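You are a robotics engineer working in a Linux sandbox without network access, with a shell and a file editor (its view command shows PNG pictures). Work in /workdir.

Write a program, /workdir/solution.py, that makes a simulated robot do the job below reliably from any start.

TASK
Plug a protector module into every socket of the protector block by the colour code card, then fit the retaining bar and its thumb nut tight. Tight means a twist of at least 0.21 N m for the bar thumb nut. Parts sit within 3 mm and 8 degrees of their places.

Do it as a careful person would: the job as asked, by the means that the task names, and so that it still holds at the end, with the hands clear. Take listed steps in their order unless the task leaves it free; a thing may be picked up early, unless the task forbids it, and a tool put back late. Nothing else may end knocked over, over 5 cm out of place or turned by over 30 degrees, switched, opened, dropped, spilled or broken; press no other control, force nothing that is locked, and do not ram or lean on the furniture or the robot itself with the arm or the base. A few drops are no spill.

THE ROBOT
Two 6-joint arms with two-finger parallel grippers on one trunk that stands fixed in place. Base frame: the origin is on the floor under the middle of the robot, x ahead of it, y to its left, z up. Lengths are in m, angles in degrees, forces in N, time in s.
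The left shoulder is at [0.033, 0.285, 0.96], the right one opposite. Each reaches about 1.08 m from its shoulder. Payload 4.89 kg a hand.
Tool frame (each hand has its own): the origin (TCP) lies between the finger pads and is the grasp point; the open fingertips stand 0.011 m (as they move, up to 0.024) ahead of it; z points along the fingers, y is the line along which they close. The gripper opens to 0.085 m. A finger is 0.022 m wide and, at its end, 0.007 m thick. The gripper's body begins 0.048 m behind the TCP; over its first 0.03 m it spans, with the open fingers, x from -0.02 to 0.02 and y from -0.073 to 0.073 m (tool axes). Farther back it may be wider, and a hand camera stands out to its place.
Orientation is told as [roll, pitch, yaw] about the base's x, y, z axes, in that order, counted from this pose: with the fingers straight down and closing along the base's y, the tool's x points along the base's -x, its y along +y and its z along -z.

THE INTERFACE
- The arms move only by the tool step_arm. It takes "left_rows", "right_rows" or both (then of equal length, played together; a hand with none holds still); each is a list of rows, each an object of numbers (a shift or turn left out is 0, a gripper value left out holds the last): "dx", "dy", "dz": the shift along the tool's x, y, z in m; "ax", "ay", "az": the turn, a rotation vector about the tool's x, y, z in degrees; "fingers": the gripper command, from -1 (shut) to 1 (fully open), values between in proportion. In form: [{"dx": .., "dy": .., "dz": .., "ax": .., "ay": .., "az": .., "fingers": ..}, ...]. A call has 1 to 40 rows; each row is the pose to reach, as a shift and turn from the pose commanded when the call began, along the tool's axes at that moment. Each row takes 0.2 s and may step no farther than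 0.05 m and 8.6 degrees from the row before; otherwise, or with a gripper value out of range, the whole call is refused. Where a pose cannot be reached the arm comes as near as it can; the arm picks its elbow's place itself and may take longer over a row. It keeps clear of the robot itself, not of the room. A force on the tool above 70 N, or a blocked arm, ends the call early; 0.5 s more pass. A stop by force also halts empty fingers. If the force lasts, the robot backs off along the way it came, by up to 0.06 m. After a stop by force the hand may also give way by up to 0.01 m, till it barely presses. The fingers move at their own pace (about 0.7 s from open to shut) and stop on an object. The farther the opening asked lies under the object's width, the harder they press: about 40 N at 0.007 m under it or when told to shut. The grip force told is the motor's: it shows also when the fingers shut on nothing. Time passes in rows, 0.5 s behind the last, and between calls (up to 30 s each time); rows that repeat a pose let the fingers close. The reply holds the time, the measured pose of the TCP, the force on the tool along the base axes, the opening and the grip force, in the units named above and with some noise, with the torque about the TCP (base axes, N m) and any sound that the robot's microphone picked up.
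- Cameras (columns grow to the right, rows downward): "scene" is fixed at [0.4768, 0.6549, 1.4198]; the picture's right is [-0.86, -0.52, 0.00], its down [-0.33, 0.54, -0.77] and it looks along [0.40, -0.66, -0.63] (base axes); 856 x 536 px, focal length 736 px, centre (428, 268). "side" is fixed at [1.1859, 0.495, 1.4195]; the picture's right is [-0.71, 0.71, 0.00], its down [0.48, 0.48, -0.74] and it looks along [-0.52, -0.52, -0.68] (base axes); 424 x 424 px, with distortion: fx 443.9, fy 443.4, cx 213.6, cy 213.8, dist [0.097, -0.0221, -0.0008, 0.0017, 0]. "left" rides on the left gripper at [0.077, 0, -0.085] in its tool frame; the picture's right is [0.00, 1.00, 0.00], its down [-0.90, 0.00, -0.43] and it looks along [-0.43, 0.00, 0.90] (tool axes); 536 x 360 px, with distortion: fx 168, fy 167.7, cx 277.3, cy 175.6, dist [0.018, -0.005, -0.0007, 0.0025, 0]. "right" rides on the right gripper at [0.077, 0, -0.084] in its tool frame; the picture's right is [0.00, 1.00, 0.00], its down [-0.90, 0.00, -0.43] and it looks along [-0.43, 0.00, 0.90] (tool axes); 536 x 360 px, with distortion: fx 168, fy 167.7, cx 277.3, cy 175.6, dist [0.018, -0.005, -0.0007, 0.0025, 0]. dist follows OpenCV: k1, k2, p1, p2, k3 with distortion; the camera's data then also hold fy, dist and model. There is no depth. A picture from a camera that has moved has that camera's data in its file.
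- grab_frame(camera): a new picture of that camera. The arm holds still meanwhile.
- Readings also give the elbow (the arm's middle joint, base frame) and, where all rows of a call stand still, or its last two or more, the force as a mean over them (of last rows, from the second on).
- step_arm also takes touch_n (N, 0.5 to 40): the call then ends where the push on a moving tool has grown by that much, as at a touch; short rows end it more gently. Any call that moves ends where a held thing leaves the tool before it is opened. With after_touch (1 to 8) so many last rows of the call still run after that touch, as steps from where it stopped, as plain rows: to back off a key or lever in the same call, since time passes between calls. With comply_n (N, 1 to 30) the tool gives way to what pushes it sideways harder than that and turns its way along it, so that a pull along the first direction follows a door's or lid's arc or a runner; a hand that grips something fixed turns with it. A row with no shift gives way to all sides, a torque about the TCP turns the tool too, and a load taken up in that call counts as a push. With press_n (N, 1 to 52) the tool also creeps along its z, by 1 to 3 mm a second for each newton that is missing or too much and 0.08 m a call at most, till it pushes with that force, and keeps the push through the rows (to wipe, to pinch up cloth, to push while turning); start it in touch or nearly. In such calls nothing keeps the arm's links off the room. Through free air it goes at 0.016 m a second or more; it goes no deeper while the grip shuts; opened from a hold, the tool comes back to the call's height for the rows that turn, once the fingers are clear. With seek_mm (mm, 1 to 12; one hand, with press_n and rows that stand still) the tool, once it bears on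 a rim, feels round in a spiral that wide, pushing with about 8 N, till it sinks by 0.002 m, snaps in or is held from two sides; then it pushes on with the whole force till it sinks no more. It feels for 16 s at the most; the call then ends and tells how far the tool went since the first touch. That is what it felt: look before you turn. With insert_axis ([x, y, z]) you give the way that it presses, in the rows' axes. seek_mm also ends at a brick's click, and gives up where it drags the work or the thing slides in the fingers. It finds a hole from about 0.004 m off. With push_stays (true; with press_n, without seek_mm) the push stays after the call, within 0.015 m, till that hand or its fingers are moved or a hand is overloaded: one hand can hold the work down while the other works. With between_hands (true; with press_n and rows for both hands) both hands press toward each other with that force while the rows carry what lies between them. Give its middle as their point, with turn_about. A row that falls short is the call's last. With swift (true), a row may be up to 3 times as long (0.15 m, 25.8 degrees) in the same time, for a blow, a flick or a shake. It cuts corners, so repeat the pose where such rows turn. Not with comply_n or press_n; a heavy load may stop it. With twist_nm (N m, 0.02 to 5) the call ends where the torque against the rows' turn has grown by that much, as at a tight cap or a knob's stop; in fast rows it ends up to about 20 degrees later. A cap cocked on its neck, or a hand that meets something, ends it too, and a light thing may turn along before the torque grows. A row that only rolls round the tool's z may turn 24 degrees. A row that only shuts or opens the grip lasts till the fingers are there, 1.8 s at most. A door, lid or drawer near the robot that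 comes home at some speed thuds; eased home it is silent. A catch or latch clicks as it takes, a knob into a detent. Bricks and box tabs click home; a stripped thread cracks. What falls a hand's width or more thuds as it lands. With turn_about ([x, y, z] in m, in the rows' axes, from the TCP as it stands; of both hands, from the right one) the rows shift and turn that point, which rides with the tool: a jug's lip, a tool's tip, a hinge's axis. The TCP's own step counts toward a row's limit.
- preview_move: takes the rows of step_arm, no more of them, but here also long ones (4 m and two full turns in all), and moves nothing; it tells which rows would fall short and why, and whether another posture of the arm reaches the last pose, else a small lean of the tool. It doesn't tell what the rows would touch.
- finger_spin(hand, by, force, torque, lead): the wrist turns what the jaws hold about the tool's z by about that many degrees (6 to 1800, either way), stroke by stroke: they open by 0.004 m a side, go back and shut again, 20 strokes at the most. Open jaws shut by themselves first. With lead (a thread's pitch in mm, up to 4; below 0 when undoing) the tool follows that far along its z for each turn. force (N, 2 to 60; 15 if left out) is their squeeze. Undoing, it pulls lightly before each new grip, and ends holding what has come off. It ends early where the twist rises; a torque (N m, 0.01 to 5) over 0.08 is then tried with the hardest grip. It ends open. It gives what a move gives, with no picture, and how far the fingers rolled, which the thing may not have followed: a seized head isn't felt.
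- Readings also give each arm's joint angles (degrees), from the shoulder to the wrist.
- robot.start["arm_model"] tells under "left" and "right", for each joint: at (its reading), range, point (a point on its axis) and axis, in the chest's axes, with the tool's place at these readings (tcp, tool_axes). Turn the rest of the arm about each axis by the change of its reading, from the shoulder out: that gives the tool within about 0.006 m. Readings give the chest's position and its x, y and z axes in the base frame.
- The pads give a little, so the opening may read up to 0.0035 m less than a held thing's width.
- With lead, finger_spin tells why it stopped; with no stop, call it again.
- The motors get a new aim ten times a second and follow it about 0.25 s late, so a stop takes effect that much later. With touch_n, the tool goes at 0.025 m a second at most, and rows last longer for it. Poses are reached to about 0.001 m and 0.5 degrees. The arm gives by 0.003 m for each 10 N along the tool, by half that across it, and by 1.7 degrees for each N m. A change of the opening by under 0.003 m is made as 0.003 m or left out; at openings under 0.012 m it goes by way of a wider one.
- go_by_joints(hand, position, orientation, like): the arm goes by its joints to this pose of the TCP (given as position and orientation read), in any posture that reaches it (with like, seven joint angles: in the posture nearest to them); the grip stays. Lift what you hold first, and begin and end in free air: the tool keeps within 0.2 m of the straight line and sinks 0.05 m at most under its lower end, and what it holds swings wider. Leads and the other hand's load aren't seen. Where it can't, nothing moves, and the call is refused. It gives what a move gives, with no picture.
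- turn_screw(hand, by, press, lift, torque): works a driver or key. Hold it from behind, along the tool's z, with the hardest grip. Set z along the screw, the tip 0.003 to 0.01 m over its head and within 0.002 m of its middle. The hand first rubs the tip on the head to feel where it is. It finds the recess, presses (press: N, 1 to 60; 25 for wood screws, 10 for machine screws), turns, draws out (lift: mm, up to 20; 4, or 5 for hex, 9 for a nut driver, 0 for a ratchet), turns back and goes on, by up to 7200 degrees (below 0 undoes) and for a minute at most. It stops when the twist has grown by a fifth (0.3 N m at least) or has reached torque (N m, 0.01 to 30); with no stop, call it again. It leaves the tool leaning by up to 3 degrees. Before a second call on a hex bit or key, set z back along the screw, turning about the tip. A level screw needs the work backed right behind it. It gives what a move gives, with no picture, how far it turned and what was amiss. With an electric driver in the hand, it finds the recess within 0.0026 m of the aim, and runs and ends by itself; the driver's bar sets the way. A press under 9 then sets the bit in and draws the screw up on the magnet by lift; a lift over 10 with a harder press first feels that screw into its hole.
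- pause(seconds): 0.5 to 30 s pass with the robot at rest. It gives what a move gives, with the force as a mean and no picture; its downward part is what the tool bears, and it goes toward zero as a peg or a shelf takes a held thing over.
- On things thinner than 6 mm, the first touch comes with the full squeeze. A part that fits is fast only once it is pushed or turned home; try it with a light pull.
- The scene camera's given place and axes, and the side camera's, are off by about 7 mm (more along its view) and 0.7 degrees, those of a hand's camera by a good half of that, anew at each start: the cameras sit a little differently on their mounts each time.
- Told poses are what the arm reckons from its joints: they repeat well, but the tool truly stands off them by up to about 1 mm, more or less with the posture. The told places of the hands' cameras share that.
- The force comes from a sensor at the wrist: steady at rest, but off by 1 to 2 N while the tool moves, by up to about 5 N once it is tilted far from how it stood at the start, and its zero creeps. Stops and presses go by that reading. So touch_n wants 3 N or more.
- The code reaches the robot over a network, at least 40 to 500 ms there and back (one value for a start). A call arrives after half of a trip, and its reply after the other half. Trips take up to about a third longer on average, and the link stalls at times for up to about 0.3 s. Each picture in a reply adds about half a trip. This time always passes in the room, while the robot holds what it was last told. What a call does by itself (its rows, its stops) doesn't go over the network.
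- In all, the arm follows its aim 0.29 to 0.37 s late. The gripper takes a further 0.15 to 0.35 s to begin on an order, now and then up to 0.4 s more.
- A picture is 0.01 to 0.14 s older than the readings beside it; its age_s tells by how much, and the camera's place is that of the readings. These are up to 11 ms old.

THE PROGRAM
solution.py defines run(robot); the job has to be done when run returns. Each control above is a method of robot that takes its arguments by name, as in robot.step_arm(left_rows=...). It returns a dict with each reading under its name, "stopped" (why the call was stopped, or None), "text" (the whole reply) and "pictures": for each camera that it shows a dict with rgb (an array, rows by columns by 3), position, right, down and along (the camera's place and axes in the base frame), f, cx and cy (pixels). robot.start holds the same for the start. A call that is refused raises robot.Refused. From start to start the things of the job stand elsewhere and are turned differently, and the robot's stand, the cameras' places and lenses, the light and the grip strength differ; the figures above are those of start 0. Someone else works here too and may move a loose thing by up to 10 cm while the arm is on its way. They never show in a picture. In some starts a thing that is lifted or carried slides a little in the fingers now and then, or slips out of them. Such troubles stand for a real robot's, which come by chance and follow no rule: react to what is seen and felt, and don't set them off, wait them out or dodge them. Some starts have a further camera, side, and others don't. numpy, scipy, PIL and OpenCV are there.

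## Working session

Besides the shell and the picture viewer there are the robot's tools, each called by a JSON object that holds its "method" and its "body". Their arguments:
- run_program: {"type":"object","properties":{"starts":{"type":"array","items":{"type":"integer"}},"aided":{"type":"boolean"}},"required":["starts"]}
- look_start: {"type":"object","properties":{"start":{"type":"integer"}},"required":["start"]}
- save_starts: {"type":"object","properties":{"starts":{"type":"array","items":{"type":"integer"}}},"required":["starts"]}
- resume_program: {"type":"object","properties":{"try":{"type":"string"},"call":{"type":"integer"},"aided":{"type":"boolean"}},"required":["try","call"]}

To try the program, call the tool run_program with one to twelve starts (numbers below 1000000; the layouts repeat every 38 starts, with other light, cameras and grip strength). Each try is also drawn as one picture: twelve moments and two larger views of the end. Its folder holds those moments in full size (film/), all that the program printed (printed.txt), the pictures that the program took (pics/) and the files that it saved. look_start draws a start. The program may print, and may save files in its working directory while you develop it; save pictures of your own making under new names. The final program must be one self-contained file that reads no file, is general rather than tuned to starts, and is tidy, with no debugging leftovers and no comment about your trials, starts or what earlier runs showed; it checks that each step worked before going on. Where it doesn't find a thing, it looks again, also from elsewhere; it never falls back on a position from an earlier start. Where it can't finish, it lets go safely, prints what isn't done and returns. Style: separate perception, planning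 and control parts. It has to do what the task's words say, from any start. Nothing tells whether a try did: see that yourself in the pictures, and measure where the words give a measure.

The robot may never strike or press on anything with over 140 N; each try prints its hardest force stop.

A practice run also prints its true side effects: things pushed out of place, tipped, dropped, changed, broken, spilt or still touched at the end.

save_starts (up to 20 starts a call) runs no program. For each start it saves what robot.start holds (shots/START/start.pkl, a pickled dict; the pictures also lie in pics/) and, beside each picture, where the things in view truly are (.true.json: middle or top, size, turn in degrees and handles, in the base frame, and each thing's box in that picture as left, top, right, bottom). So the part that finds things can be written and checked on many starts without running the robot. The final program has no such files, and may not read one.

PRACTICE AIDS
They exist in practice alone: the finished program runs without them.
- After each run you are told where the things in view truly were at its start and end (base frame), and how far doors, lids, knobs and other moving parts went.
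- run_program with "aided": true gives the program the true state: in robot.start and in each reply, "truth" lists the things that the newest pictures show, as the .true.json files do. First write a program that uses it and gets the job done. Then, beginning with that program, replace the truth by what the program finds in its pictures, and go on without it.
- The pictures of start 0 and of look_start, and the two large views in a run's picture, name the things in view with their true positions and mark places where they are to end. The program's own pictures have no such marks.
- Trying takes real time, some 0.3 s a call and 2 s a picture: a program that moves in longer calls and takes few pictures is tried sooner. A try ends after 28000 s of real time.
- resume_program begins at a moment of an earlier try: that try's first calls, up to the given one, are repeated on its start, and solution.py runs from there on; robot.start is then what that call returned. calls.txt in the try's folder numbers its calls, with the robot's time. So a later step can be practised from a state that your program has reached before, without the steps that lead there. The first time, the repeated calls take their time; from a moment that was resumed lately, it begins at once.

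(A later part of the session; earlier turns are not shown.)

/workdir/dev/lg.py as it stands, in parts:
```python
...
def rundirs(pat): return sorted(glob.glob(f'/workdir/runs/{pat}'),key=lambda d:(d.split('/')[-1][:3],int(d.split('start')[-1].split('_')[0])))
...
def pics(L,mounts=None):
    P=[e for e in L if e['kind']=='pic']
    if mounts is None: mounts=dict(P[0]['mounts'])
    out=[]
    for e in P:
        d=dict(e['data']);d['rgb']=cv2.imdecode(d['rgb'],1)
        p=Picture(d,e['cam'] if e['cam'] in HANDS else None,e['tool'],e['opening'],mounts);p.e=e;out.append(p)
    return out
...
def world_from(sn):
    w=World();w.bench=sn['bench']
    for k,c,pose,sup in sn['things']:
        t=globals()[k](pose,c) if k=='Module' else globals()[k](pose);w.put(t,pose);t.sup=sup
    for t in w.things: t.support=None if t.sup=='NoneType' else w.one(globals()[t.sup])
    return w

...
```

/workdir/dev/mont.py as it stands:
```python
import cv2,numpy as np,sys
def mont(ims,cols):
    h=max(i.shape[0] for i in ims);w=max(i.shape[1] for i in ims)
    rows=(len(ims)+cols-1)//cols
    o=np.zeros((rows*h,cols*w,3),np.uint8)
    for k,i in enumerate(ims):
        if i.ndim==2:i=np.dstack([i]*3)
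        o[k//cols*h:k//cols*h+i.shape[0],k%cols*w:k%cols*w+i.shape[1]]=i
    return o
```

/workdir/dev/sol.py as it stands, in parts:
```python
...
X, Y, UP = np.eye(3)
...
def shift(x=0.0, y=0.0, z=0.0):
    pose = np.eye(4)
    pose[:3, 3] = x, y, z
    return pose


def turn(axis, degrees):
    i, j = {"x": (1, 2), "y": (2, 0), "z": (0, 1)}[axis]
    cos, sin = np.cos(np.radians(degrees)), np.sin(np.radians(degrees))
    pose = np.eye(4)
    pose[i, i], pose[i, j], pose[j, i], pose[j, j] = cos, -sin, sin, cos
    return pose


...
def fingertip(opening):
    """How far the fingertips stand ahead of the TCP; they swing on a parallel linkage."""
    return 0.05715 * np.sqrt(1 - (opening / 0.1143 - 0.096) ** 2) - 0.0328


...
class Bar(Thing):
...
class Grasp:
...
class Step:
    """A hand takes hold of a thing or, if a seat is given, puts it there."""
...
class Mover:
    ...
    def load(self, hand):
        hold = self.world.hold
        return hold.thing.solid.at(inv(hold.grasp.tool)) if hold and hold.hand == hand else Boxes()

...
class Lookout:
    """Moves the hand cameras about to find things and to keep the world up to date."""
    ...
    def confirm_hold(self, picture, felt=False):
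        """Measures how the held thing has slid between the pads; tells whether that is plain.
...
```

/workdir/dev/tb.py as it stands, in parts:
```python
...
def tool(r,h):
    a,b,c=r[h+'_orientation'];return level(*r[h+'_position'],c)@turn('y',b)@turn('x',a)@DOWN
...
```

```bash
cd /workdir; cat src/62_mover.py src/64_hands.py
```

```text
class Mover:
    """Takes the hands from pose to pose, and minds what they hold."""

    def __init__(self, rig, planner):
        self.rig, self.planner, self.world = rig, planner, planner.world

    def load(self, hand):
        hold = self.world.hold
        return hold.thing.solid.at(inv(hold.grasp.tool)) if hold and hold.hand == hand else Boxes()

    def solid(self, hand, opening=None):
        return hand_solid(round(opening or self.rig.opening(hand), 3)) + self.load(hand)

    def travel(self, hand, goal, opening=None, alone=True):
        """Goes to a pose by a clear way. Unless they are to meet, the other hand makes room."""
        other = OTHER[hand]
        if alone:
            self.park(other)
        path = self.planner.path(hand, self.rig.pose(hand), goal, self.solid(hand, opening),
                                 self.solid(other).at(self.rig.pose(other)))
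        if distance(self.rig.pose(hand), path[0]) > 0.02 and opening is not None:
            self.glide(hand, path[:1])
        self.glide(hand, path, opening=opening)

    def glide(self, hand, path, speed=0.22, opening=None):
        stopped = self.rig.follow(hand, path, speed, opening)
        self.check_hold()
        if stopped or distance(self.rig.pose(hand), path[-1]) > 8 * MM:
            raise Trouble(f"the {hand} hand did not get through ({stopped or 'it fell short'})")

    def feel(self, hand, goal, **how):
        touched = self.rig.feel(hand, goal, **how)
        self.check_hold()
        return touched

    def withdraw(self, hand, way=UP, length=0.045):
        self.glide(hand, [raised(self.rig.pose(hand), length, way)], speed=0.07)

    def park(self, hand):
        if distance(self.rig.pose(hand), self.planner.rest(hand)) > 0.02:
            self.travel(hand, self.planner.rest(hand), alone=False)

    def check_hold(self):
        """Keeps track of the held thing, and notices if it has left the fingers."""
        hold = self.world.hold
        if not hold:
            return
        hold.thing.pose = self.rig.pose(hold.hand) @ inv(hold.grasp.tool)
        if ("left the tool" in (self.rig.reading["stopped"] or "")
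                or self.rig.opening(hold.hand) < hold.grasp.width - 3.5 * MM):
            self.world.hold = None
            self.world.lose(hold.thing)
            self.rig.grip(hold.hand, hold.grasp.width + 6 * MM)
            raise Trouble(f"the {hold.thing.name} slipped out of the {hold.hand} hand")


class Lookout:
    """Moves the hand cameras about to find things and to keep the world up to date."""

    def __init__(self, mover):
        self.mover, self.rig = mover, mover.rig
        self.planner, self.world = mover.planner, mover.world

    def picture(self, hand):
        picture = self.rig.picture(hand)
        picture.load = self.mover.load(hand).grown(2 * MM).at(picture.tool)
        return picture

    def view(self, point, hands=HANDS, opening=FULLY_OPEN, **how):
        """A picture of a point by the best placed hand, in a list; empty if none gets there."""
        if self.world.hold:
            hands, opening = [self.world.hold.hand], None
        views = []
        for hand in hands:
            cost, pose = self.planner.view(hand, self.rig.joints(hand),
                                           self.mover.solid(hand, opening), point, **how)
            if pose is not None:
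                views.append((cost + 50 * distance(pose, self.rig.pose(hand)), hand, pose))
        if not views:
            return []
        _, hand, pose = min(views)
        self.mover.travel(hand, pose, opening)
        return [self.picture(hand)]

    def circle(self, point, count=5, reach=0.17):
        """Pictures of a point from all round."""
        return sum((self.view(point, reach=reach, side=leaning(bearing, 35)[:3, 2])
                    for bearing in 180 + np.arange(count) * 360 / count), [])

    def sight_block(self, hand, guesses):
        """Looks at guessed poses of the block, then all over the bench, till it is in mid view."""
        height, told = self.world.bench + BLOCK_HEIGHT, self.rig.told_mounts[hand]
        for guess in [*guesses, *(shift(x, y, height) for x in (0.8, 0.6) for y in (0.2, -0.1))]:
            for lean in (0, -0.3, 0.3):
                pictures = self.view(guess[:3, 3], [hand], side=(lean, 0, 1), yaw=0)
                if not pictures:
                    break
                mount_from_fingers(pictures, told)
                _, pose = find_block(pictures[0], shift(*guess[:3, 3]), 0.6)
                if len(socket_marks(pictures[0], pose, 3 * MM)) >= 3:
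                    if distance(pose, guess) < 0.04:
                        return pose, pictures
                    guess = pose
        raise Trouble("the protector block was not found")

    def study_block(self, hand, guesses):
        """Measures the block and the hand's camera mount from several sides."""
        told, outward = self.rig.told_mounts[hand], self.planner.arms[hand].mirror
        for _ in range(4):
            pose, pictures = self.sight_block(hand, guesses)
            for opening, side, yaw in ((0.04, (0, -0.2, 1), 95), (0.025, (-0.7, 0, 1), 0),
                                       (FULLY_OPEN, (0, 0.4, 1), -95)):
                pictures += self.view(pose[:3, 3], [hand], opening, side=outward * side,
                                      yaw=outward[1] * yaw)
            mount_from_fingers(pictures, told)
            pose, sound = calibrate(pictures, told, pose)
            if len(sound) >= 3 and pictures[-1] in sound:
                return pose, sound
            guesses = [pose]
        raise Trouble("the protector block could not be measured")

    def read(self, thing, face, pictures, hands=HANDS):
        """What is printed on a thing's face; more pictures are taken till that is clear."""
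        for yaw in (0, 90, -90, 45, -45, 135, -135):
            if reading := thing.read(pictures):
                return reading
            side = turn("z", yaw / 4)[:3, :3] @ face[:3, 2] + UP - 0.3 * X
            pictures = pictures + self.view(face[:3, 3], hands, side=side, yaw=yaw)
        raise Trouble(f"the {thing.name} could not be read")

    def search(self):
        """Looks for each missing thing, and gives up on those that it cannot find."""
        world = self.world
        while world.missing:
            thing = world.missing[0]
            self.seek(thing)
            if thing in world.missing:
                world.forget(thing)
                world.absent.append(thing)

    def seek(self, thing):
        """Looks in widening rings about where a thing was, till it is found."""
        world, pictures, studied = self.world, [], []
        middle = np.r_[thing.place[:2], world.bench + 0.02]
        points = [middle + radius * turn("z", 360 * k / count)[:3, 1]
                  for radius, count in ((0.08, 4), (0.19, 6), (0.32, 8)) for k in range(count)]
        for point in points[:4] + [point for point in points[4:] if world.inset(point) > -0.2]:
            picture = self.view(point, reach=0.21)
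            pictures += picture
            if picture and len(pictures) >= 4:
                focus = middle if len(pictures) == 4 else point
                pictures.sort(key=lambda picture: norm(picture.eye - focus))
                if isinstance(thing, (Module, Nut)) and len(studied) < 8:
                    self.study(thing, pictures[:4], focus, studied)
                world.recognise(pictures[:4], focus)
                if thing in world.missing and thing.support:
                    world.accept(thing, world.best_fit(thing, pictures[:4], [thing.pose]),
                                 thing.support)
            if thing not in world.missing:
                return

    def study(self, thing, pictures, focus, studied):
        """Has a close look from all round at the likeliest lumps of a small thing's colour."""
        world = self.world
        spots = [spot for spot in world.volume(thing, pictures, focus, 0.36, 4 * MM).spots()
                 if world.inset(spot) > -0.15 and all(norm(spot - old) > 0.02 for old in studied)]
        spots.sort(key=lambda spot: norm(spot - thing.place)
                   - world.make_out(thing, pictures, spot, count=5).score)
        for spot in spots[:2]:
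            studied.append(spot)
            if close_ups := self.circle(spot):
                found = world.make_out(thing, close_ups, spot)
                note("studied", thing, found, len(spots))
                if world.accept(thing, found, world.under(found.pose)):
                    return

    def confirm(self, thing, picture):
        """Measures a thing afresh from close by, and notices if it has gone from its place."""
        for part in filter(None, (thing.support, thing)):
            near, wide = (functools.partial(self.world.best_fit, part, [picture], [part.pose],
                                            reach * MM, degrees)
                          for reach, degrees in ((4, 4), (12, 12)))
            found = near()
            if found.score < part.sure:
                found = max(found, wide())
            note("confirm", part, found)
            if found.score < part.sure - 0.1:
                self.world.lose(part)
                raise Trouble(f"the {part.name} is not where it was")
            self.world.move(part, found.pose)

    def inspect(self, things):
        """Looks at the block from two sides, and notices if one of the things is not seated."""
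        world, block = self.world, self.world.one(Block)
        pictures = sum((self.view(apply(block.pose, (side * 0.04, 0, 0.03)), reach=0.16,
                                  side=UP - 0.4 * X + 0.5 * side * block.pose[:3, 0])
                        for side in (-1, 1)), [])
        for picture in pictures:
            self.confirm(block, picture)
        for thing in things:
            found = world.free_fit(thing, pictures, thing.pose)
            note("inspected", thing, found, round(thing.offset(found.pose) / MM, 1))
            if (found.score < thing.sure - 0.05 or thing.offset(found.pose) > 7 * MM
                    or found.pose[2, 3] > thing.place[2] + 2.5 * MM):
                world.lose(thing)
                raise Trouble(f"the {thing.name} does not look seated")

    def confirm_hold(self, picture, felt=False):
        """Measures how the held thing has slid between the pads; tells whether that is plain.

        One picture tells little along its line of sight, so the thing is taken to have slid
        across that line, or more nearly on a level if its height has just been felt.
        """
        hold, bare, tool = self.world.hold, copy.copy(picture), picture.tool
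        bare.load, pads = Boxes(), apply(tool, (0, 0, fingertip(hold.grasp.width)))
        slide = np.cross(unit(pads - picture.eye) - felt * UP, tool[:3, 1])
        plane = shift(*pads) @ frame(slide, tool[:3, 1])
        moves = shift(y=6 * MM), turn("z", 6), shift(x=(0.3 if felt else 1) * MM), turn("x", 0.5)
        found = self.world.fit(hold.thing, [bare], [(plane, motion_of(move)) for move in moves])
        note("held", hold.thing, found)
        if found.score > hold.thing.sure - 0.1:
            hold.thing.pose, hold.grasp.tool = found.pose, inv(found.pose) @ tool
        return found.score > hold.thing.sure


class Hands:
    """Picks things up, hands them over, puts them in their seats and turns the nut."""

    PUSH = 28  # newtons, to snap a module home
    TIGHT = 0.3  # newton metres, to be safely over what the nut needs
    # Where a seat is tried, in mm from where it is seen: a honeycomb, longest along the pads.
    NUDGES = sorted(((0.65 * x, 1.1 * y) for x in range(-6, 7) for y in range(-2, 3)
                     if (x + y) % 2 == 0), key=lambda nudge: np.hypot(nudge[0], 1.6 * nudge[1]))[:17]

    def __init__(self, lookout, router):
        self.lookout, self.router, self.mover = lookout, router, lookout.mover
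        self.rig, self.planner, self.world = lookout.rig, lookout.planner, lookout.world

    def perform(self, step):
        try:
            if step.seat:
                self.place(step)
            elif self.world.hold:
                self.hand_over(step)
            else:
                self.pick(step)
        except Trouble:
            self.router.failures[step.kind] += 1
            raise

    def approach(self, step):
        """The access for a step as things stand, the tool's goal, and the solid that goes there."""
        pose = step.seat.pose(self.world) if step.seat else step.thing.pose
        access = self.router.access(step, pose, self.rig.joints(step.hand))
        if access.pose is None:
            raise Trouble(f"the {step.hand} hand has no room for the {step.thing.name}")
        return (access, access.pose @ step.grasp.tool,
                self.mover.solid(step.hand, None if step.seat else access.opening))

    def arrive(self, step):
        """Brings a hand over the step's goal, as that is seen from there."""
        hand, seat = step.hand, step.seat
        access, tool, solid = self.approach(step)
        self.mover.travel(hand, self.planner.peek(hand, tool, solid),
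                          None if seat else access.opening)
        picture = self.lookout.picture(hand)
        self.lookout.confirm(self.world.one(seat.support) if seat else step.thing, picture)
        if seat and seat.depth:
            self.lookout.confirm_hold(picture)
        access, tool, solid = self.approach(step)
        hover, now = self.planner.hover(tool, solid), self.rig.pose(hand)
        if distance(now, hover) > 3 * MM or angle(now, hover) > 3:
            self.mover.travel(hand, hover)
        if not seat and abs(self.rig.opening(hand) - access.opening) > 2.5 * MM:
            self.rig.grip(hand, access.opening)
        return access

    def close_in(self, step, pose):
        """Feels its way from the hover to a grasp on a thing at that pose."""
        hand, grasp, rig = step.hand, step.grasp, self.rig
        tool, up = pose @ grasp.tool, pose[:3, :3] @ grasp.up
        tips = apply(tool, (0, 0, fingertip(grasp.width)))
        stops = (30, 6) if up[2] < 0.98 else (6,)
        if not any(self.mover.feel(hand, raised(tool, stop * MM, up)) for stop in stops):
            if grasp.lands and rig.opening(hand) > grasp.width + 8 * MM:
                rig.grip(hand, grasp.width + 5.5 * MM)
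            opening = rig.opening(hand)
            self.mover.feel(hand, raised(rig.aimed(hand, tool, tips), -4 * MM * grasp.lands, up),
                            force=3.5, speed=0.012)
            if rig.opening(hand) > opening + 1.5 * MM:  # the tips have slid past what they met
                rig.grip(hand, rig.opening(hand) + 3 * MM)
                self.mover.withdraw(hand, up, 2 * MM)
        short = (rig.pose(hand) - tool)[:3, 3] @ up
        note("closed in", step.thing, round(short / MM, 1))
        if short > (6 if self.world.hold else 3) * MM:
            raise Trouble(f"the {hand} fingers met something on their way to the {step.thing.name}")
        return raised(pose, short * grasp.lands, up)

    def take(self, step, pose):
        """Grasps a thing at that pose; gives the step with the grasp as it turned out."""
        grasp = step.grasp
        miss = inv(self.close_in(step, pose) @ grasp.tool) @ self.rig.pose(step.hand)
        width = self.rig.grip(step.hand, grasp.width - grasp.squeeze)
        note("took", step.thing, round((width - grasp.width) / MM, 1))
        if abs(width - grasp.width) > 3 * MM:
            raise Trouble(f"the {step.hand} hand missed the {step.thing.name}")
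        tool = grasp.tool @ shift(x=miss[0, 3], z=miss[2, 3])
        return replace(step, grasp=replace(grasp, tool=tool))

    def pick(self, step):
        access = self.arrive(step)
        try:
            self.world.lift(self.take(step, access.pose))
        except Trouble:
            self.world.lose(step.thing)
            self.let_go(step.hand, access.opening)
            raise
        self.mover.withdraw(step.hand)
        if (isinstance(step.thing, Bar)
                and not self.lookout.confirm_hold(self.lookout.picture(step.hand))):
            self.set_down()
            raise Trouble(f"the {step.thing.name} hung askew in the fingers")

    def let_go(self, hand, opening, way=UP):
        self.rig.grip(hand, opening)
        self.mover.withdraw(hand, way)

    def hand_over(self, step):
        given = self.world.hold
        meeting = self.router.meeting(given, step)
        self.mover.travel(given.hand, meeting.giver)
        pose = self.rig.pose(given.hand) @ inv(meeting.giver) @ meeting.pose
        ready = pose @ raised(step.grasp.tool, 0.045, step.grasp.up)
        self.mover.travel(step.hand, ready, meeting.opening, alone=False)
        try:
            self.world.hold = self.take(step, pose)
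        except Trouble:
            self.let_go(step.hand, meeting.opening, pose[:3, :3] @ step.grasp.up)
            raise
        self.let_go(given.hand, given.grasp.width + 12 * MM,
                    (meeting.giver @ inv(given.grasp.tool))[:3, :3] @ given.grasp.up)

    def place(self, step):
        access = self.arrive(step)
        pose = self.insert(step, inv(step.seat.pose(self.world)) @ access.pose)
        self.world.hold, step.thing.fast = None, step.seat.snaps
        self.world.put(step.thing, pose, self.world.one(step.seat.support))
        self.let_go(step.hand, access.opening)

    def insert(self, step, flip):
        """Lowers the held thing into its seat. Where it meets the rim, it looks and tries anew.

        Beside a shallow seat the rim is touched first, to tell by how much the thing sinks.
        """
        hand, seat, grasp = step.hand, step.seat, step.grasp
        gauges = 0 < seat.depth < 7 * MM
        for count, nudge in enumerate([(0, 3 * gauges), *self.NUDGES]):
            pose = seat.pose(self.world) @ flip
            short = self.lower(step, pose @ shift(*np.multiply(nudge, MM)))
            note("sunk", step.thing, round(short / MM, 1), self.rig.sounds.strip(), nudge)
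            if (count or not gauges) and self.is_home(step, pose, short):
                return pose
            if not seat.depth or short > seat.depth + 5 * MM:
                break
            if not count and short > seat.depth - 4 * MM:
                grasp.tool = raised(grasp.tool, short - seat.depth)
            self.mover.withdraw(hand, length=seat.depth + 6 * MM)
            if count % 6 == 0:
                picture = self.lookout.picture(hand)
                self.lookout.confirm(self.world.one(seat.support), picture)
                self.lookout.confirm_hold(picture, felt=True)
        grasp.exact = False
        self.mover.withdraw(hand)
        raise Trouble(f"the {step.thing.name} did not go into its place")

    def is_home(self, step, pose, short):
        """Whether the held thing is in its seat. The bar may tip up in the fingers unfelt."""
        if step.seat.snaps:
            return "snap" in self.rig.sounds
        if step.seat is BAR_SEAT and short < 4 * MM:
            self.lookout.confirm_hold(self.lookout.picture(step.hand))
            return angle(step.thing.pose, pose) < 1.5
        return short < (min(step.seat.depth / 2, 4 * MM) or 6 * MM)

    def lower(self, step, pose):
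        """Pushes the held thing down to a pose; gives the height by which it stays short.

        The arm gives under the push, more along the tool than across it, and aims past by that.
        """
        hand, seat, tool = step.hand, step.seat, pose @ step.grasp.tool
        self.rig.sounds = ""
        if not self.mover.feel(hand, raised(tool, seat.depth + 6 * MM)):
            goal = self.rig.aimed(hand, tool, pose[:3, 3])
            force, past = (self.PUSH, 12 * MM) if seat.snaps else (4, 5 * MM)
            beyond = raised(goal, -past, goal[:3, :3] @ ((0.5, 0.5, 1) * goal[2, :3]))
            self.mover.feel(hand, beyond, force=force, speed=0.011,
                            then=[beyond, beyond, goal, goal])
        return step.thing.pose[2, 3] - pose[2, 3]

    def shove(self, shove):
        hand = shove.hand
        self.mover.travel(hand, self.planner.hover(shove.start, hand_solid(0)), opening=0)
        self.mover.feel(hand, shove.start)
        if distance(self.rig.pose(hand), shove.start) < 3 * MM:
            self.mover.feel(hand, shove.end, force=10, then=[shove.end])
            self.world.move(shove.thing, shove.pose)
            self.mover.withdraw(hand, unit((shove.start - shove.end)[:3, 3]), 4 * MM)
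        self.world.lose(shove.thing)
        self.mover.withdraw(hand)

    def tighten(self, step):
        """Runs the nut down its stud till the twist is reached twice in a row."""
        nut, stops = step.thing, ["", ""]
        self.close_in(step, self.arrive(step).pose)
        rise = self.rig.pose(step.hand)[2, 3] - nut.place[2]
        for _ in range(6):
            left = self.rig.pose(step.hand)[2, 3] - rise - NUT_HOME.pose(self.world)[2, 3]
            degrees = float(np.clip(360 * (left + 1.2 * MM) / THREAD_PITCH, 60, 900))
            stops.append(self.rig.call("finger_spin", hand=step.hand, by=degrees,
                                       lead=THREAD_PITCH / MM, torque=self.TIGHT) or "")
            note("spun", step.thing, stops[-1], self.rig.reading.get("fingers rolled"), self.rig.pose(step.hand)[2, 3])
            nut.fast = all("torque asked" in stop for stop in stops[-2:])
            if nut.fast:
                break
        nut.pose = NUT_HOME.pose(self.world)
        self.mover.withdraw(step.hand)

    def set_down(self):
        """Lowers the held thing till it rests on whatever is under it, and lets go."""
        hold, self.world.hold = self.world.hold, None
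        self.rig.feel(hold.hand, raised(self.rig.pose(hold.hand),
                                        self.world.bench - hold.thing.shape().bottom()))
        self.world.lose(hold.thing)
        self.let_go(hold.hand, hold.grasp.width + 6 * MM)
```

```bash
cd /workdir; cat src/70_job.py; cat dev/logger.py
```

```text
# ======================================================================================
# The job
# ======================================================================================

class Job:
    PATIENCE, MOST_STEPS = 14, 120  # setbacks in one stage; steps between two setbacks

    def __init__(self, robot):
        self.start, self.world, self.rig = robot.start, World(), Rig(robot)
        planner = Planner(robot.start, self.world, self.rig.mounts)
        self.router, self.mover = Router(planner), Mover(self.rig, planner)
        self.shover, self.lookout = Shover(self.router), Lookout(self.mover)
        self.hands = Hands(self.lookout, self.router)
        self.sockets = {}  # the name of the module that each socket is to get
        self.second_looks = 2

    def do(self):
        stages = {"finding the parts and reading the card": self.survey,
                  "plugging in the modules": lambda: self.deliver(self.sockets),
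                  "fitting the retaining bar": lambda: self.deliver({BAR_SEAT: Bar.name}),
                  "tightening the thumb nut": self.fasten}
        try:
            for name, stage in list(stages.items()):
                self.persist(stage)
                del stages[name]
            print("Done: every socket has its module, the bar is on and the thumb nut is tight.")
        except Exception as reason:
            print(f"Not done: {', '.join(stages)} ({type(reason).__name__}: {reason}).")
            note("traceback")
        try:
            self.persist(self.stand_clear)
        except Exception as reason:
            print(f"Not done: taking the hands away ({type(reason).__name__}: {reason}).")
            note("traceback")

    def persist(self, stage):
        for _ in range(self.PATIENCE):
            try:
                return stage()
            except Trouble as trouble:
                print(f"Trying again: {trouble}.")
        raise Impasse("there were too many setbacks")

    def survey(self):
        """Finds everything, and works out which colour each socket is to get."""
        world, lookout = self.world, self.lookout
        bench = shift(0.75, 0, world.bench + BLOCK_HEIGHT)
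        guesses = [find_block(Picture(data), bench, 1.0, step=3 * MM)
                   for data in self.start["pictures"].values()]
        guesses = [pose for _, pose in sorted(guesses, key=lambda guess: -guess[0])]
        hand = "left" if guesses[0][1, 3] > 0 else "right"
        world.things, world.absent = [], []
        block, card, holder = world.missing = [Block(bench), Card(bench), Holder(bench)]
        first, pictures = lookout.study_block(hand, guesses)
        world.put(block, first)
        services = lookout.read(block, block.pose, pictures, [hand])
        note("labels", services)
        block.pose, more = lookout.study_block(OTHER[hand], [first])
        block.pose[2, 3] = (block.pose[2, 3] + first[2, 3]) / 2
        world.bench = block.pose[2, 3] - BLOCK_HEIGHT
        card.pose = holder.pose = block.pose
        world.recognise(pictures, block.place)
        world.recognise(more, block.place)
        lookout.search()
        if world.absent:
            raise Trouble(f"the {world.absent[0].name} was not found")
        code = lookout.read(card, card.pose @ CARD_FACE, pictures + more)
        modules = [Module(holder.pose, code[service]) for service in services]
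        self.sockets = {seat: module.name for seat, module in zip(SOCKET_SEATS, modules)}
        world.lose(holder)
        world.missing += [Bar(holder.pose), Nut(holder.pose), *modules]
        lookout.search()
        bar = world.one(Bar)
        if bar and bar.place[2] > world.bench + REST_HEIGHT / 2:
            world.put(Rest(bar.pose), bar.pose, bar)
        note("surveyed")

    def deliver(self, wanted):
        """Brings a thing of the wanted name to each seat, and sees that it is there."""
        world = self.world
        for _ in range(self.MOST_STEPS):
            self.lookout.search()
            seated = {seat: thing for seat, name in wanted.items() for thing in world.things
                      if thing.name == name and world.one(Block) and seat.holds(thing, world)}
            if len(seated) == len(wanted):
                return self.lookout.inspect(seated.values())
            loose = [thing for thing in world.things if thing not in seated.values()]
            loose += [world.hold.thing] if world.hold else []
            goals = {seat: [thing for thing in loose if thing.name == name]
                     for seat, name in wanted.items() if seat not in seated}
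            things = list(dict.fromkeys(itertools.chain(*goals.values())))
            if not self.advance(goals, things):
                self.look_again(things + world.absent)
        raise Impasse("the work did not get on")

    def advance(self, goals, things):
        """Does the next step with one of the things toward a goal; tells whether there is one."""
        step, hold = self.router.next_step(goals), self.world.hold
        if hold:
            step = step or self.router.set_aside(hold.thing)
        elif not step or self.router.awkwardness(step) > Shover.COST:
            if clearing := self.router.make_room(things):
                step = clearing
            elif shove := self.shover.plan(things, step):
                note("shove", shove.thing, shove.hand, ((shove.end - shove.start)[:2, 3] / MM).round())
                self.shover.tries[shove.thing] += 1
                self.hands.shove(shove)
                return True
        if step:
            self.hands.perform(step)
        return bool(step)

    def look_again(self, things):
        if not self.second_looks:
            raise Impasse("not found or out of reach: " + ", ".join(thing.name for thing in things))
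        self.second_looks -= 1
        for thing in things:
            if not self.world.hold or thing is not self.world.hold.thing:
                self.world.lose(thing)

    def fasten(self):
        """Sets the nut on its stud, unless it is on there, and turns it tight."""
        self.lookout.search()
        if not self.world.one(Nut) or not self.on_stud(self.world.one(Nut)):
            self.deliver({NUT_SEAT: Nut.name})
        nut = self.world.one(Nut)
        self.hands.tighten(min((Step(nut, hand, SPINNING_GRASP) for hand in HANDS),
                               key=self.router.effort))
        self.lookout.inspect([nut])
        if not nut.fast:
            raise Trouble("the thumb nut did not come tight")

    def on_stud(self, nut):
        return self.world.one(Block) and nut.offset(NUT_HOME.pose(self.world)) < 5 * MM

    def stand_clear(self):
        """Puts down what is held, and takes both hands away from the work."""
        while self.world.hold:
            if step := self.router.set_aside(self.world.hold.thing):
                self.hands.perform(step)
            else:
                self.hands.set_down()
        for hand in HANDS:
            self.mover.park(hand)


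def run(robot):
    Job(robot).do()

# ---- development logging ----
import sys as _sys, pickle as _pk, time as _time, traceback as _tb
np.set_printoptions(suppress=True,precision=2,linewidth=200)
_LOG=[];_STATE={'truth':None,'n':0}
_call0,_pic0,_frame0,_init0=Rig.call,Rig.picture,Rig.frame,Job.__init__
def _where(): return '>'.join(f.name for f in _tb.extract_stack()[:-2] if f.filename.endswith('solution.py') and not f.name.startswith(('_','<','run')))
def _snap():
    w=_STATE['job'].world;d=lambda t:(type(t).__name__,getattr(t,'colour',None),t.pose.copy(),type(t.support).__name__)
    h=w.hold
    return dict(bench=w.bench,things=[d(t) for t in w.things],missing=[d(t) for t in w.missing],hold=h and (d(h.thing),h.hand,h.grasp.style,h.grasp.tool.copy(),h.grasp.width))
def _call(self,control,**kw):
    t=_time.time();s=_call0(self,control,**kw);r=self.reading
    if r.get('truth'):_STATE['truth']=r['truth']
    _STATE['n']+=1
    _LOG.append(dict(n=_STATE['n'],kind='call',control=control,kw={k:(v if not k.endswith('_rows') else (len(v),v[-1])) for k,v in kw.items()},where=_where(),real=_time.time()-t,read={k:v for k,v in r.items() if k not in('pictures','text')}))
    odd={k:v for k,v in r.items() if 'reach' in k or k=='heard' and v!='snap'}
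    if odd or s and 'as much as was asked' not in s: print('   #%d'%_STATE['n'],_where()[-40:],s,odd)
    return s
def _frame(self,camera):
    r=self.robot.grab_frame(camera=camera);_STATE['n']+=1
    if r.get('truth'):_STATE['truth']=r['truth']
    _STATE['data']=r['pictures'][camera];return _STATE['data']
def _pic(self,camera):
    t=_time.time();p=_pic0(self,camera);d=dict(_STATE['data']);d['rgb']=cv2.imencode('.png',d['rgb'])[1]
    _LOG.append(dict(n=_STATE['n'],kind='pic',cam=camera,data=d,tool=p.tool,opening=p.opening,mounts=dict(self.mounts),truth=_STATE['truth'],where=_where(),time=self.reading['time'],real=_time.time()-t,world=_snap()))
    return p
def _init(self,robot): _STATE['job']=self;_init0(self,robot)
Rig.call,Rig.picture,Rig.frame,Job.__init__=_call,_pic,_frame,_init
_TRUE=dict(Block=('protector block',.006),Card=('card',.05),Holder=('holder',-.01),Bar=('retaining bar',.003),Nut=('nut',.0125),Module=('protector module',.0145))
def _err(thing,pose):
    n,z=_TRUE.get(type(thing).__name__,('?',0));q=apply(pose,(0,0,z));T=[t for t in _STATE['truth'] or () if n in t['name']]
    if not T: return ''
    t=min(T,key=lambda t:norm(t['centre']-q));return 'err(%.1f %.1f %.1f %.1f° tilt %s)'%(*((q-t['centre'])*1000),(yaw_of(pose)-t['yaw']+90)%180-90,t['tilt'])
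def _desc(st):
    t=st.grasp.tool;til=np.degrees(np.arcsin(st.grasp.up@t[:3,0]));rol=np.degrees(np.arcsin(st.grasp.up@t[:3,1]))
    if st.seat: return '>'+('S%d'%(SOCKET_SEATS.index(st.seat)+1) if st.seat in SOCKET_SEATS else 'block' if st.seat.support is Block else 'P' if st.seat.depth else 'shelf')
    return ' %s:%s%s%s'%(st.hand[0].upper(),st.grasp.style,'%+.0f'%til if abs(til)>1 else '','r%.0f'%rol if abs(rol)>1 else '')
def note(what,*a):
    j=_STATE['job'];o=[]
    if what=='route': o=[a[0] and '%s %s%s'%(a[0][0].thing.name,a[0][0].thing.place.round(3),''.join(map(_desc,a[0])))]
    elif what=='traceback': o=[_tb.format_exc()]
    elif what=='labels': o=[''.join(s[0] for s in a[0])]
    elif what=='surveyed': o=['bench %.4f'%j.world.bench,*['\n      %s %s'%(t.name,_err(t,t.pose)) for t in j.world.things if t.support is None],'absent',[t.name for t in j.world.absent]]
    else:
        for v in a: o.append(v.name if isinstance(v,Thing) else '%.2f/%d moved %s %s'%(v.score,v.count,(motion_of(inv(a[0].pose)@v.pose)*[1e3,1e3,1e3,57.3,57.3,57.3]).round(1),_err(a[0],v.pose)) if isinstance(v,Fit) else v)
        if what in('sunk','took','spun'): o.append(_err(a[0],a[0].pose))
    print('' if what=='route' else '  ','#%d t%.0f'%(_STATE['n'],j.rig.reading['time']),what,*o)
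_run0=run
def run(robot):
    out=_sys.stdout;_sys.stdout=open('out.txt','w',buffering=1);t=_time.time();_STATE['truth']=robot.start.get('truth')
    _LOG.append(dict(n=0,kind='start',start=robot.start))
    try:_run0(robot)
    except Exception: _tb.print_exc(file=_sys.stdout)
    finally:
        print('real',round(_time.time()-t),'cpu',round(_time.process_time()));_pk.dump(_LOG,open('log.pkl','wb'));_sys.stdout=out
```

```bash
cd /workdir; grep -E "held retaining bar" runs/016_start35/out.txt | cut -c1-160; echo; grep -B28 -A14 "did not go into" runs/017_start102/out.txt | cut -c1-170
```

```text
   #144 t298 sunk black module 0.1 snap (0, 0) err(0.3 -0.4 -0.4 -0.2° tilt 1)
 #146 t301 route green module [ 0.93 -0.02  0.75] L:handle+40>S5
   #148 t308 confirm module holder 0.81/333 moved [ 0.1 -0.6  0.   0.   0.   0.3] err(-1.0 -0.5 0.1 0.2° tilt 0)
   #148 t308 confirm green module 0.69/36 moved [ 0.2 -0.2  0.   0.   0.  -0.2] err(-0.9 -0.8 0.6 -0.0° tilt 0)
   #152 t315 closed in green module -0.9
   #153 t321 took green module 0.1 err(0.1 -0.8 -0.4 -0.0° tilt 0)
 #154 t323 route green module [ 0.93 -0.02  0.8 ]>S5
   #156 t326 confirm protector block 0.77/287 moved [ 0.3 -0.4  0.   0.   0.   0.2] err(0.1 -0.4 0.1 0.1° tilt 0)
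   #156 t326 held green module 0.00/0 moved [ 0.  0.  0.  0.  0. -0.] err(0.3 -0.5 0.1 0.1° tilt 0)
   #159 t334 sunk green module -0.1 snap (0, 0) err(0.3 -0.3 -0.5 0.0° tilt 1)
 #161 t337 route green module [ 0.93 -0.06  0.75] L:handle+50>S9
 #161 t337 route thumb nut [ 0.91 -0.13  0.74] R:head-10>shelf
   #164 t347 confirm thumb nut 0.82/77 moved [-0.5  0.2  0.   0.   0.   2. ] err(-0.6 -0.4 0.6 -37.0° tilt 0)
   #166 t352 closed in thumb nut -0.6
   #167 t353 took thumb nut 0.1 err(-0.6 -0.4 0.6 -37.0° tilt 0)
 #168 t355 route None
 #168 t355 route thumb nut [ 0.91 -0.13  0.79]>shelf
   #170 t357 confirm module holder 0.87/315 moved [ 0.9  0.8  0.   0.   0.  -0.2] err(-0.2 -1.4 0.1 0.1° tilt 0)
   #172 t361 sunk thumb nut 0.2  (0, 0) err(-0.4 -1.3 -0.2 -21.9° tilt 0)
 #174 t364 route green module [ 0.93 -0.07  0.75] R:handle+30>P L:handle+10>S9
   #176 t372 confirm module holder 0.85/472 moved [-1.1 -0.1  0.   0.   0.  -0. ] err(-0.3 -0.3 0.1 0.0° tilt 0)
   #176 t372 confirm green module 0.75/28 moved [-0.2  0.1  0.   0.   0.  -0. ] err(-0.1 -0.3 0.6 -0.0° tilt 0)
   #182 t382 closed in green module 1.6
   #183 t383 took green module -0.2 err(-0.1 -0.3 -0.4 -0.0° tilt 0)
 #184 t385 route green module [ 0.93 -0.06  0.8 ]>P L:handle+10>S9
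   #186 t387 confirm module holder 0.89/158 moved [0.2 0.4 0.  0.  0.  0. ] err(0.1 -0.5 0.1 0.0° tilt 0)
   #186 t387 held green module 0.00/0 moved [ 0.  0. -0.  0. -0.  0.] err(0.5 0.3 3.2 0.0° tilt 0)
   #189 t392 sunk green module 11.9  (0, 3) err(0.4 -0.2 2.5 0.0° tilt 0)
Trying again: the green module did not go into its place.
 #190 t394 route green module [0.84 0.06 0.81]>shelf L:handle-10>S9
   #192 t403 confirm module holder 0.80/423 moved [ 0.6  0.5  0.   0.   0.  -0.1] err(0.7 -1.1 0.1 -0.1° tilt 0)
   #195 t409 sunk green module 3.0  (0, 0) err(1.5 -0.8 2.6 -0.3° tilt 1)
 #197 t412 route green module [0.86 0.04 0.77] L:handle-10>S9
   #200 t422 confirm module holder 0.83/481 moved [-0.9 -1.   0.   0.   0.   0.1] err(-0.4 -0.2 0.1 0.0° tilt 0)
   #200 t422 confirm green module 0.76/58 moved [-0.8 -0.1  0.   0.  -0.  -1.7] err(-0.6 -0.2 -0.4 -1.6° tilt 0)
   #203 t428 closed in green module -0.4
   #204 t429 took green module 0.1 err(-1.6 -0.2 -0.4 0.4° tilt 1)
 #205 t431 route green module [0.86 0.04 0.81]>S9
   #207 t434 confirm protector block 0.79/450 moved [-0.  -0.3  0.   0.   0.  -0.1] err(-0.2 -0.4 0.1 0.0° tilt 0)
   #207 t434 held green module 0.79/29 moved [ 1.1  0.   0.7  0.1 -0.9 -0.1] err(-0.2 -0.4 0.9 0.0° tilt 1)
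   #209 t441 sunk green module 0.5 snap (0, 0) err(0.1 -0.5 0.1 0.0° tilt 0)
 #211 t444 route blue module [0.93 0.09 0.75] L:tab-20>shelf R:edges L:handle>S12
   #213 t454 confirm blue module 0.74/58 moved [-0.5  0.  -0.9 -0.   0.2 -0. ] err(-0.5 0.0 0.1 0.5° tilt 90)
```

```bash
cd /workdir; grep -B6 -A10 "missed the black" runs/017_start103/out.txt | cut -c1-170; echo; grep -B5 -A5 "no room" runs/017_start79/out.txt | cut -c1-170
```

```text
   #241 t541 held blue module 0.81/19 moved [ 0.5  0.   0.5  0.   0.9 -0. ] err(-0.0 -0.0 0.3 -0.3° tilt 0)
   #243 t549 sunk blue module 0.3 snap (0, 0) err(0.7 -0.4 0.1 0.1° tilt 1)
 #245 t552 route black module [ 0.92 -0.06  0.75] R:tab-20>shelf R:faces L:handle>S3
   #248 t562 confirm black module 0.88/69 moved [ 0.   0.2 -0.2  0.   0.  -0. ] err(-1.3 0.3 0.3 -43.9° tilt 90)
   #250 t568 closed in black module -0.6
   #251 t569 took black module 8.6 err(-1.3 -0.7 0.3 42.1° tilt 90)
Trying again: the right hand missed the black module.
   #272 t627 studied black module 0.87/361 moved [ 0.6 -0.3  0.4 -0.2  0.1  0.1] err(-0.8 -0.9 -0.2 -54.3° tilt 90) 12
 #272 t627 route black module [ 0.92 -0.06  0.75] R:faces-10>shelf R:faces L:handle>S3
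   #274 t638 confirm black module 0.88/69 moved [ 0.   0.1 -0.4 -0.1  0.  -0. ] err(-1.3 -0.8 -0.2 -54.1° tilt 90)
   #276 t643 closed in black module -0.7
   #277 t644 took black module -11.2 err(84.7 8.2 -0.2 -54.1° tilt 90)
Trying again: the right hand missed the black module.
   #298 t705 studied black module 0.88/355 moved [ -0.    3.1 -85.7   0.4   1.2  -0.5] err(-0.5 -1.1 -0.4 19.7° tilt 90) 13
 #298 t705 route black module [ 0.83 -0.07  0.75] R:ends>shelf R:faces L:handle>S3
   #300 t712 confirm black module 0.81/75 moved [ 0.   0.2 -0.3  0.2  0.   0. ] err(-0.9 -1.0 -0.4 19.6° tilt 90)
   #302 t717 closed in black module -0.5
   #303 t719 took black module 0.3 err(-0.9 -1.0 -0.4 20.6° tilt 90)
 #304 t721 route black module [ 0.83 -0.07  0.8 ]>shelf R:faces L:handle>S3
   #306 t726 confirm module holder 0.89/228 moved [0.2 0.1 0.  0.  0.  0. ] err(-0.2 -0.9 0.3 0.3° tilt 0)
   #308 t731 sunk black module -0.9  (0, 0) err(-0.4 0.3 -0.5 20.7° tilt 90)
 #310 t734 route black module [ 0.88 -0.23  0.77] R:faces L:handle>S3
   #312 t739 confirm module holder 0.88/427 moved [-0.2 -0.1  0.   0.   0.   0. ] err(-0.3 -0.7 0.3 0.3° tilt 0)

   #239 t588 confirm protector block 0.76/518 moved [ 0.1  0.   0.   0.   0.  -0.1] err(0.7 0.3 0.1 -0.0° tilt 0)
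   #239 t588 held blue module 0.82/21 moved [ 0.2 -0.   0.3 -0.   0.8  0.1] err(0.3 1.0 0.1 -0.1° tilt 0)
   #241 t596 sunk blue module 0.2 snap (0, 0) err(-0.1 0.7 -0.2 -0.1° tilt 1)
 #243 t600 route black module [ 0.7  -0.18  0.75] R:edges+10 L:handle+20>S3
   #246 t610 confirm black module 0.82/81 moved [-0.6  0.   0.3  0.   0.3 -0. ] err(0.4 -0.0 0.1 0.0° tilt 90)
Trying again: the right hand has no room for the black module.
 #246 t610 route black module [ 0.7  -0.18  0.75] R:ends>shelf L:edges R:handle+20>S3
   #248 t619 confirm black module 0.80/80 moved [ 0.   0.  -0.3  0.   0.  -0. ] err(0.4 0.2 0.1 -0.0° tilt 90)
   #250 t625 closed in black module -0.2
   #251 t626 took black module -0.1 err(0.4 0.2 0.1 -0.0° tilt 90)
 #252 t628 route black module [ 0.7  -0.18  0.79]>shelf L:edges R:handle+20>S3
```

```bash
cd /workdir/dev; cat lg.py | head -60; cat tb.py | head -40
```

```text
import pickle,glob,sys,time
sys.path.insert(0,'/workdir/dev')
from sol import *
from mont import mont
np.set_printoptions(suppress=True,precision=3,linewidth=200)
def rundirs(pat): return sorted(glob.glob(f'/workdir/runs/{pat}'),key=lambda d:(d.split('/')[-1][:3],int(d.split('start')[-1].split('_')[0])))
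def load(d):
    if not d.startswith('/'): d=rundirs(d)[-1]
    return pickle.load(open(d+'/log.pkl','rb'))
def pics(L,mounts=None):
    P=[e for e in L if e['kind']=='pic']
    if mounts is None: mounts=dict(P[0]['mounts'])
    out=[]
    for e in P:
        d=dict(e['data']);d['rgb']=cv2.imdecode(d['rgb'],1)
        p=Picture(d,e['cam'] if e['cam'] in HANDS else None,e['tool'],e['opening'],mounts);p.e=e;out.append(p)
    return out
def named(truth,n): return [t for t in truth if n in t['name']]
def zoom(p,c,r,s):
    M=np.array([[s,0,-(c[0]-r[0])*s],[0,s,-(c[1]-r[1])*s]],float)
    return cv2.warpAffine(np.clip(p.rgb[...,::-1],0,255).astype(np.uint8),M,(int(2*r[0]*s),int(2*r[1]*s)),flags=cv2.INTER_CUBIC),(lambda uv:(np.asarray(uv)-(np.array(c)-r))*s)
def wire(im,f,p,B,col=(0,255,255)):
    for C in B.corners():
        for i in range(8):
            for b in(1,2,4):
                if not i&b:
                    uv=f(p.project(np.linspace(C[i],C[i|b],6)));cv2.polylines(im,[np.round(uv*16).astype(np.int32)],False,col,1,cv2.LINE_AA,4)
def out(ims,cols): cv2.imwrite('/workdir/v/s.png',mont(ims,cols))
def true_mount(Q,B):
    h=Q[0].hand;M=Q[0].mounts;told=M[h].copy()
    for slack in (9,3):
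        marks=[socket_marks(p,B,slack*MM) for p in Q]
        V=[(p,*map(np.array,zip(*m))) for p,m in zip(Q,marks) if len(m)>=3]
        def f(v):
            M[h]=told@motion(v[:6]);return np.r_[np.concatenate([p.project(apply(B,a)+v[6:])-b for p,a,b in V]).ravel()/.3,v[6:]/.0005]
        r=least_squares(f,np.zeros(9),x_scale=.005,loss='soft_l1');e=f(r.x)
    return r.x*1000,np.median(abs(e))*.3,len(e)//2
def grid(im,step,every=10):
    H,W=im.shape[:2];im=np.ascontiguousarray(np.clip(im,0,255).astype(np.uint8))
    for x in range(-200,201,every):
        for y in range(-200,201,every):
            cv2.circle(im,(int(round((W-1)/2+x*MM/step)),int(round((H-1)/2-y*MM/step))),2 if x%50==0 and y%50==0 else 1,(0,0,255),-1)
    return im
def overlay(p,things,c=None,r=None,s=1.5):
    if c is None: c=p.size/2;r=p.size/2
    im,f=zoom(p,c,r,s);im=np.ascontiguousarray((255*(im/255.)**.75).astype(np.uint8))
    for t in things:
        for u in f(p.project(t.edges(t.pose,p.eye)[:,0])): cv2.circle(im,tuple(np.round(u).astype(int)),1,(255,0,255),-1)
    return im
def world_from(sn):
    w=World();w.bench=sn['bench']
    for k,c,pose,sup in sn['things']:
        t=globals()[k](pose,c) if k=='Module' else globals()[k](pose);w.put(t,pose);t.sup=sup
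    for t in w.things: t.support=None if t.sup=='NoneType' else w.one(globals()[t.sup])
    return w

def topview(w,c=None,k=1400,size=(700,700)):
    H=w.one(Holder).place if c is None else c;im=np.full((*size,3),255,np.uint8)
    f=lambda p:np.round(np.c_[size[1]/2-(p[:,1]-H[1])*k,size[0]/2-(p[:,0]-H[0])*k]*16).astype(np.int32)
    for t in w.things:
from lg import *
def tool(r,h):
    a,b,c=r[h+'_orientation'];return level(*r[h+'_position'],c)@turn('y',b)@turn('x',a)@DOWN
for d in rundirs(sys.argv[1]):
    L=load(d);C=[e for e in L if e['kind']=='call']
    for i,e in enumerate(C[:-3]):
        if 'pick>take>grip' in e['where'] and e['read'].get('truth'):
            h='left' if 'left_rows' in e['kw'] else 'right';r=e['read'];b=named(r['truth'],'retaining bar');T=tool(r,h)
            if not(.0265<r[h+'_grip_width']<.033) or not b: continue
            n=named(r['truth'],'nut')
            if n and norm(np.array(n[0]['centre'])-T[:3,3])<.045: continue
            b=b[0];B=level(*b['centre'],b['yaw']);G=inv(B)@T;tip=apply(G,(0,0,fingertip(.028)))*1000
            til=np.degrees(np.arcsin(G[2,0]));rol=np.degrees(np.arcsin(G[2,1]))
            after=[(named(x['read'].get('truth',[]),'retaining bar') or [{'tilt':None}])[0]['tilt'] for x in C[i+1:i+3]]
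            r2=C[i+1]['read'];r0=C[i-2]['read']
            print(d[-12:],e['n'],h[0],'bar',b['centre'],'tip',tip.round(1),'tilt %.0f roll %.0f'%(til,rol),'F',r[h+'_finger_force'],after,'dF',np.subtract(r2[h+'_force'],r0[h+'_force']).round(1),'dM',np.subtract(r2[h+'_moment'],r0[h+'_moment']).round(3))
```

```bash
cd /workdir/dev; cat > tdroop.py <<'E'
from lg import *
import sol
S=[]
sol.note=lambda what,*a:S.append(a[1])
for d in rundirs('017*'):
    L=load(d)
    for e in L:
        if e['kind']=='pic' and e['where'].endswith('pick>picture') and e['world']['hold']:
            p=pics([e])[0];row=[]
            for dr in (0,3,6,10,15,25,-3,-6,-10,-15,-25):
                w=world_from(e['world']);(k,c,pose,sup),hand,style,tool,width=e['world']['hold']
                pads=p.tool@shift(z=fingertip(width)-.008)
                pose2=pads@turn('y',dr)@inv(pads)@pose
                b=Bar(pose2);w.hold=Step(b,hand,Grasp(style,inv(pose2)@p.tool,UP,width,0,True))
                lo=Lookout.__new__(Lookout);lo.world=w;lo.confirm_hold(p);row.append(S[-1].score)
            print(d[-10:],e['n'],style,np.round(row,2))
E
python3 tdroop.py
```

```text
17_start74 344 end [0.82 0.82 0.81 0.8  0.32 0.33 0.82 0.82 0.71 0.71 0.23]
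17_start75 346 end [0.82 0.82 0.82 0.73 0.62 0.38 0.82 0.82 0.66 0.68 0.28]
17_start77 301 end [0.77 0.77 0.76 0.6  0.37 0.28 0.77 0.77 0.77 0.71 0.22]
17_start78 285 end [0.83 0.82 0.82 0.67 0.54 0.37 0.82 0.83 0.69 0.49 0.37]
17_start79 297 end [0.6  0.6  0.56 0.53 0.4  0.36 0.6  0.6  0.6  0.43 0.25]
17_start79 316 end [0.61 0.61 0.61 0.54 0.38 0.34 0.61 0.62 0.62 0.46 0.24]
17_start81 315 end [0.8  0.8  0.8  0.74 0.57 0.41 0.8  0.8  0.68 0.63 0.25]
17_start95 301 end [0.76 0.76 0.62 0.61 0.61 0.42 0.76 0.76 0.66 0.61 0.29]
17_start95 316 end [0.67 0.67 0.67 0.53 0.57 0.46 0.67 0.67 0.39 0.32 0.47]
17_start97 381 end [0.84 0.84 0.84 0.74 0.47 0.38 0.84 0.84 0.75 0.73 0.39]
17_start97 396 end [0.83 0.83 0.83 0.8  0.58 0.36 0.83 0.82 0.79 0.72 0.26]
7_start102 350 end [0.8  0.8  0.8  0.71 0.4  0.35 0.8  0.82 0.68 0.59 0.27]
7_start102 384 end [0.77 0.77 0.77 0.57 0.57 0.43 0.77 0.77 0.55 0.31 0.4 ]
7_start103 359 end [0.82 0.83 0.83 0.82 0.49 0.42 0.83 0.83 0.75 0.73 0.32]
7_start111 419 end [0.8  0.81 0.81 0.56 0.33 0.37 0.8  0.8  0.71 0.63 0.21]
7_start111 434 end [0.83 0.83 0.83 0.81 0.49 0.35 0.83 0.83 0.76 0.66 0.27]
7_start120 355 end [0.8  0.8  0.8  0.7  0.53 0.43 0.8  0.8  0.72 0.69 0.33]
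7_start120 370 end [0.79 0.78 0.82 0.77 0.48 0.32 0.83 0.81 0.74 0.68 0.25]
```

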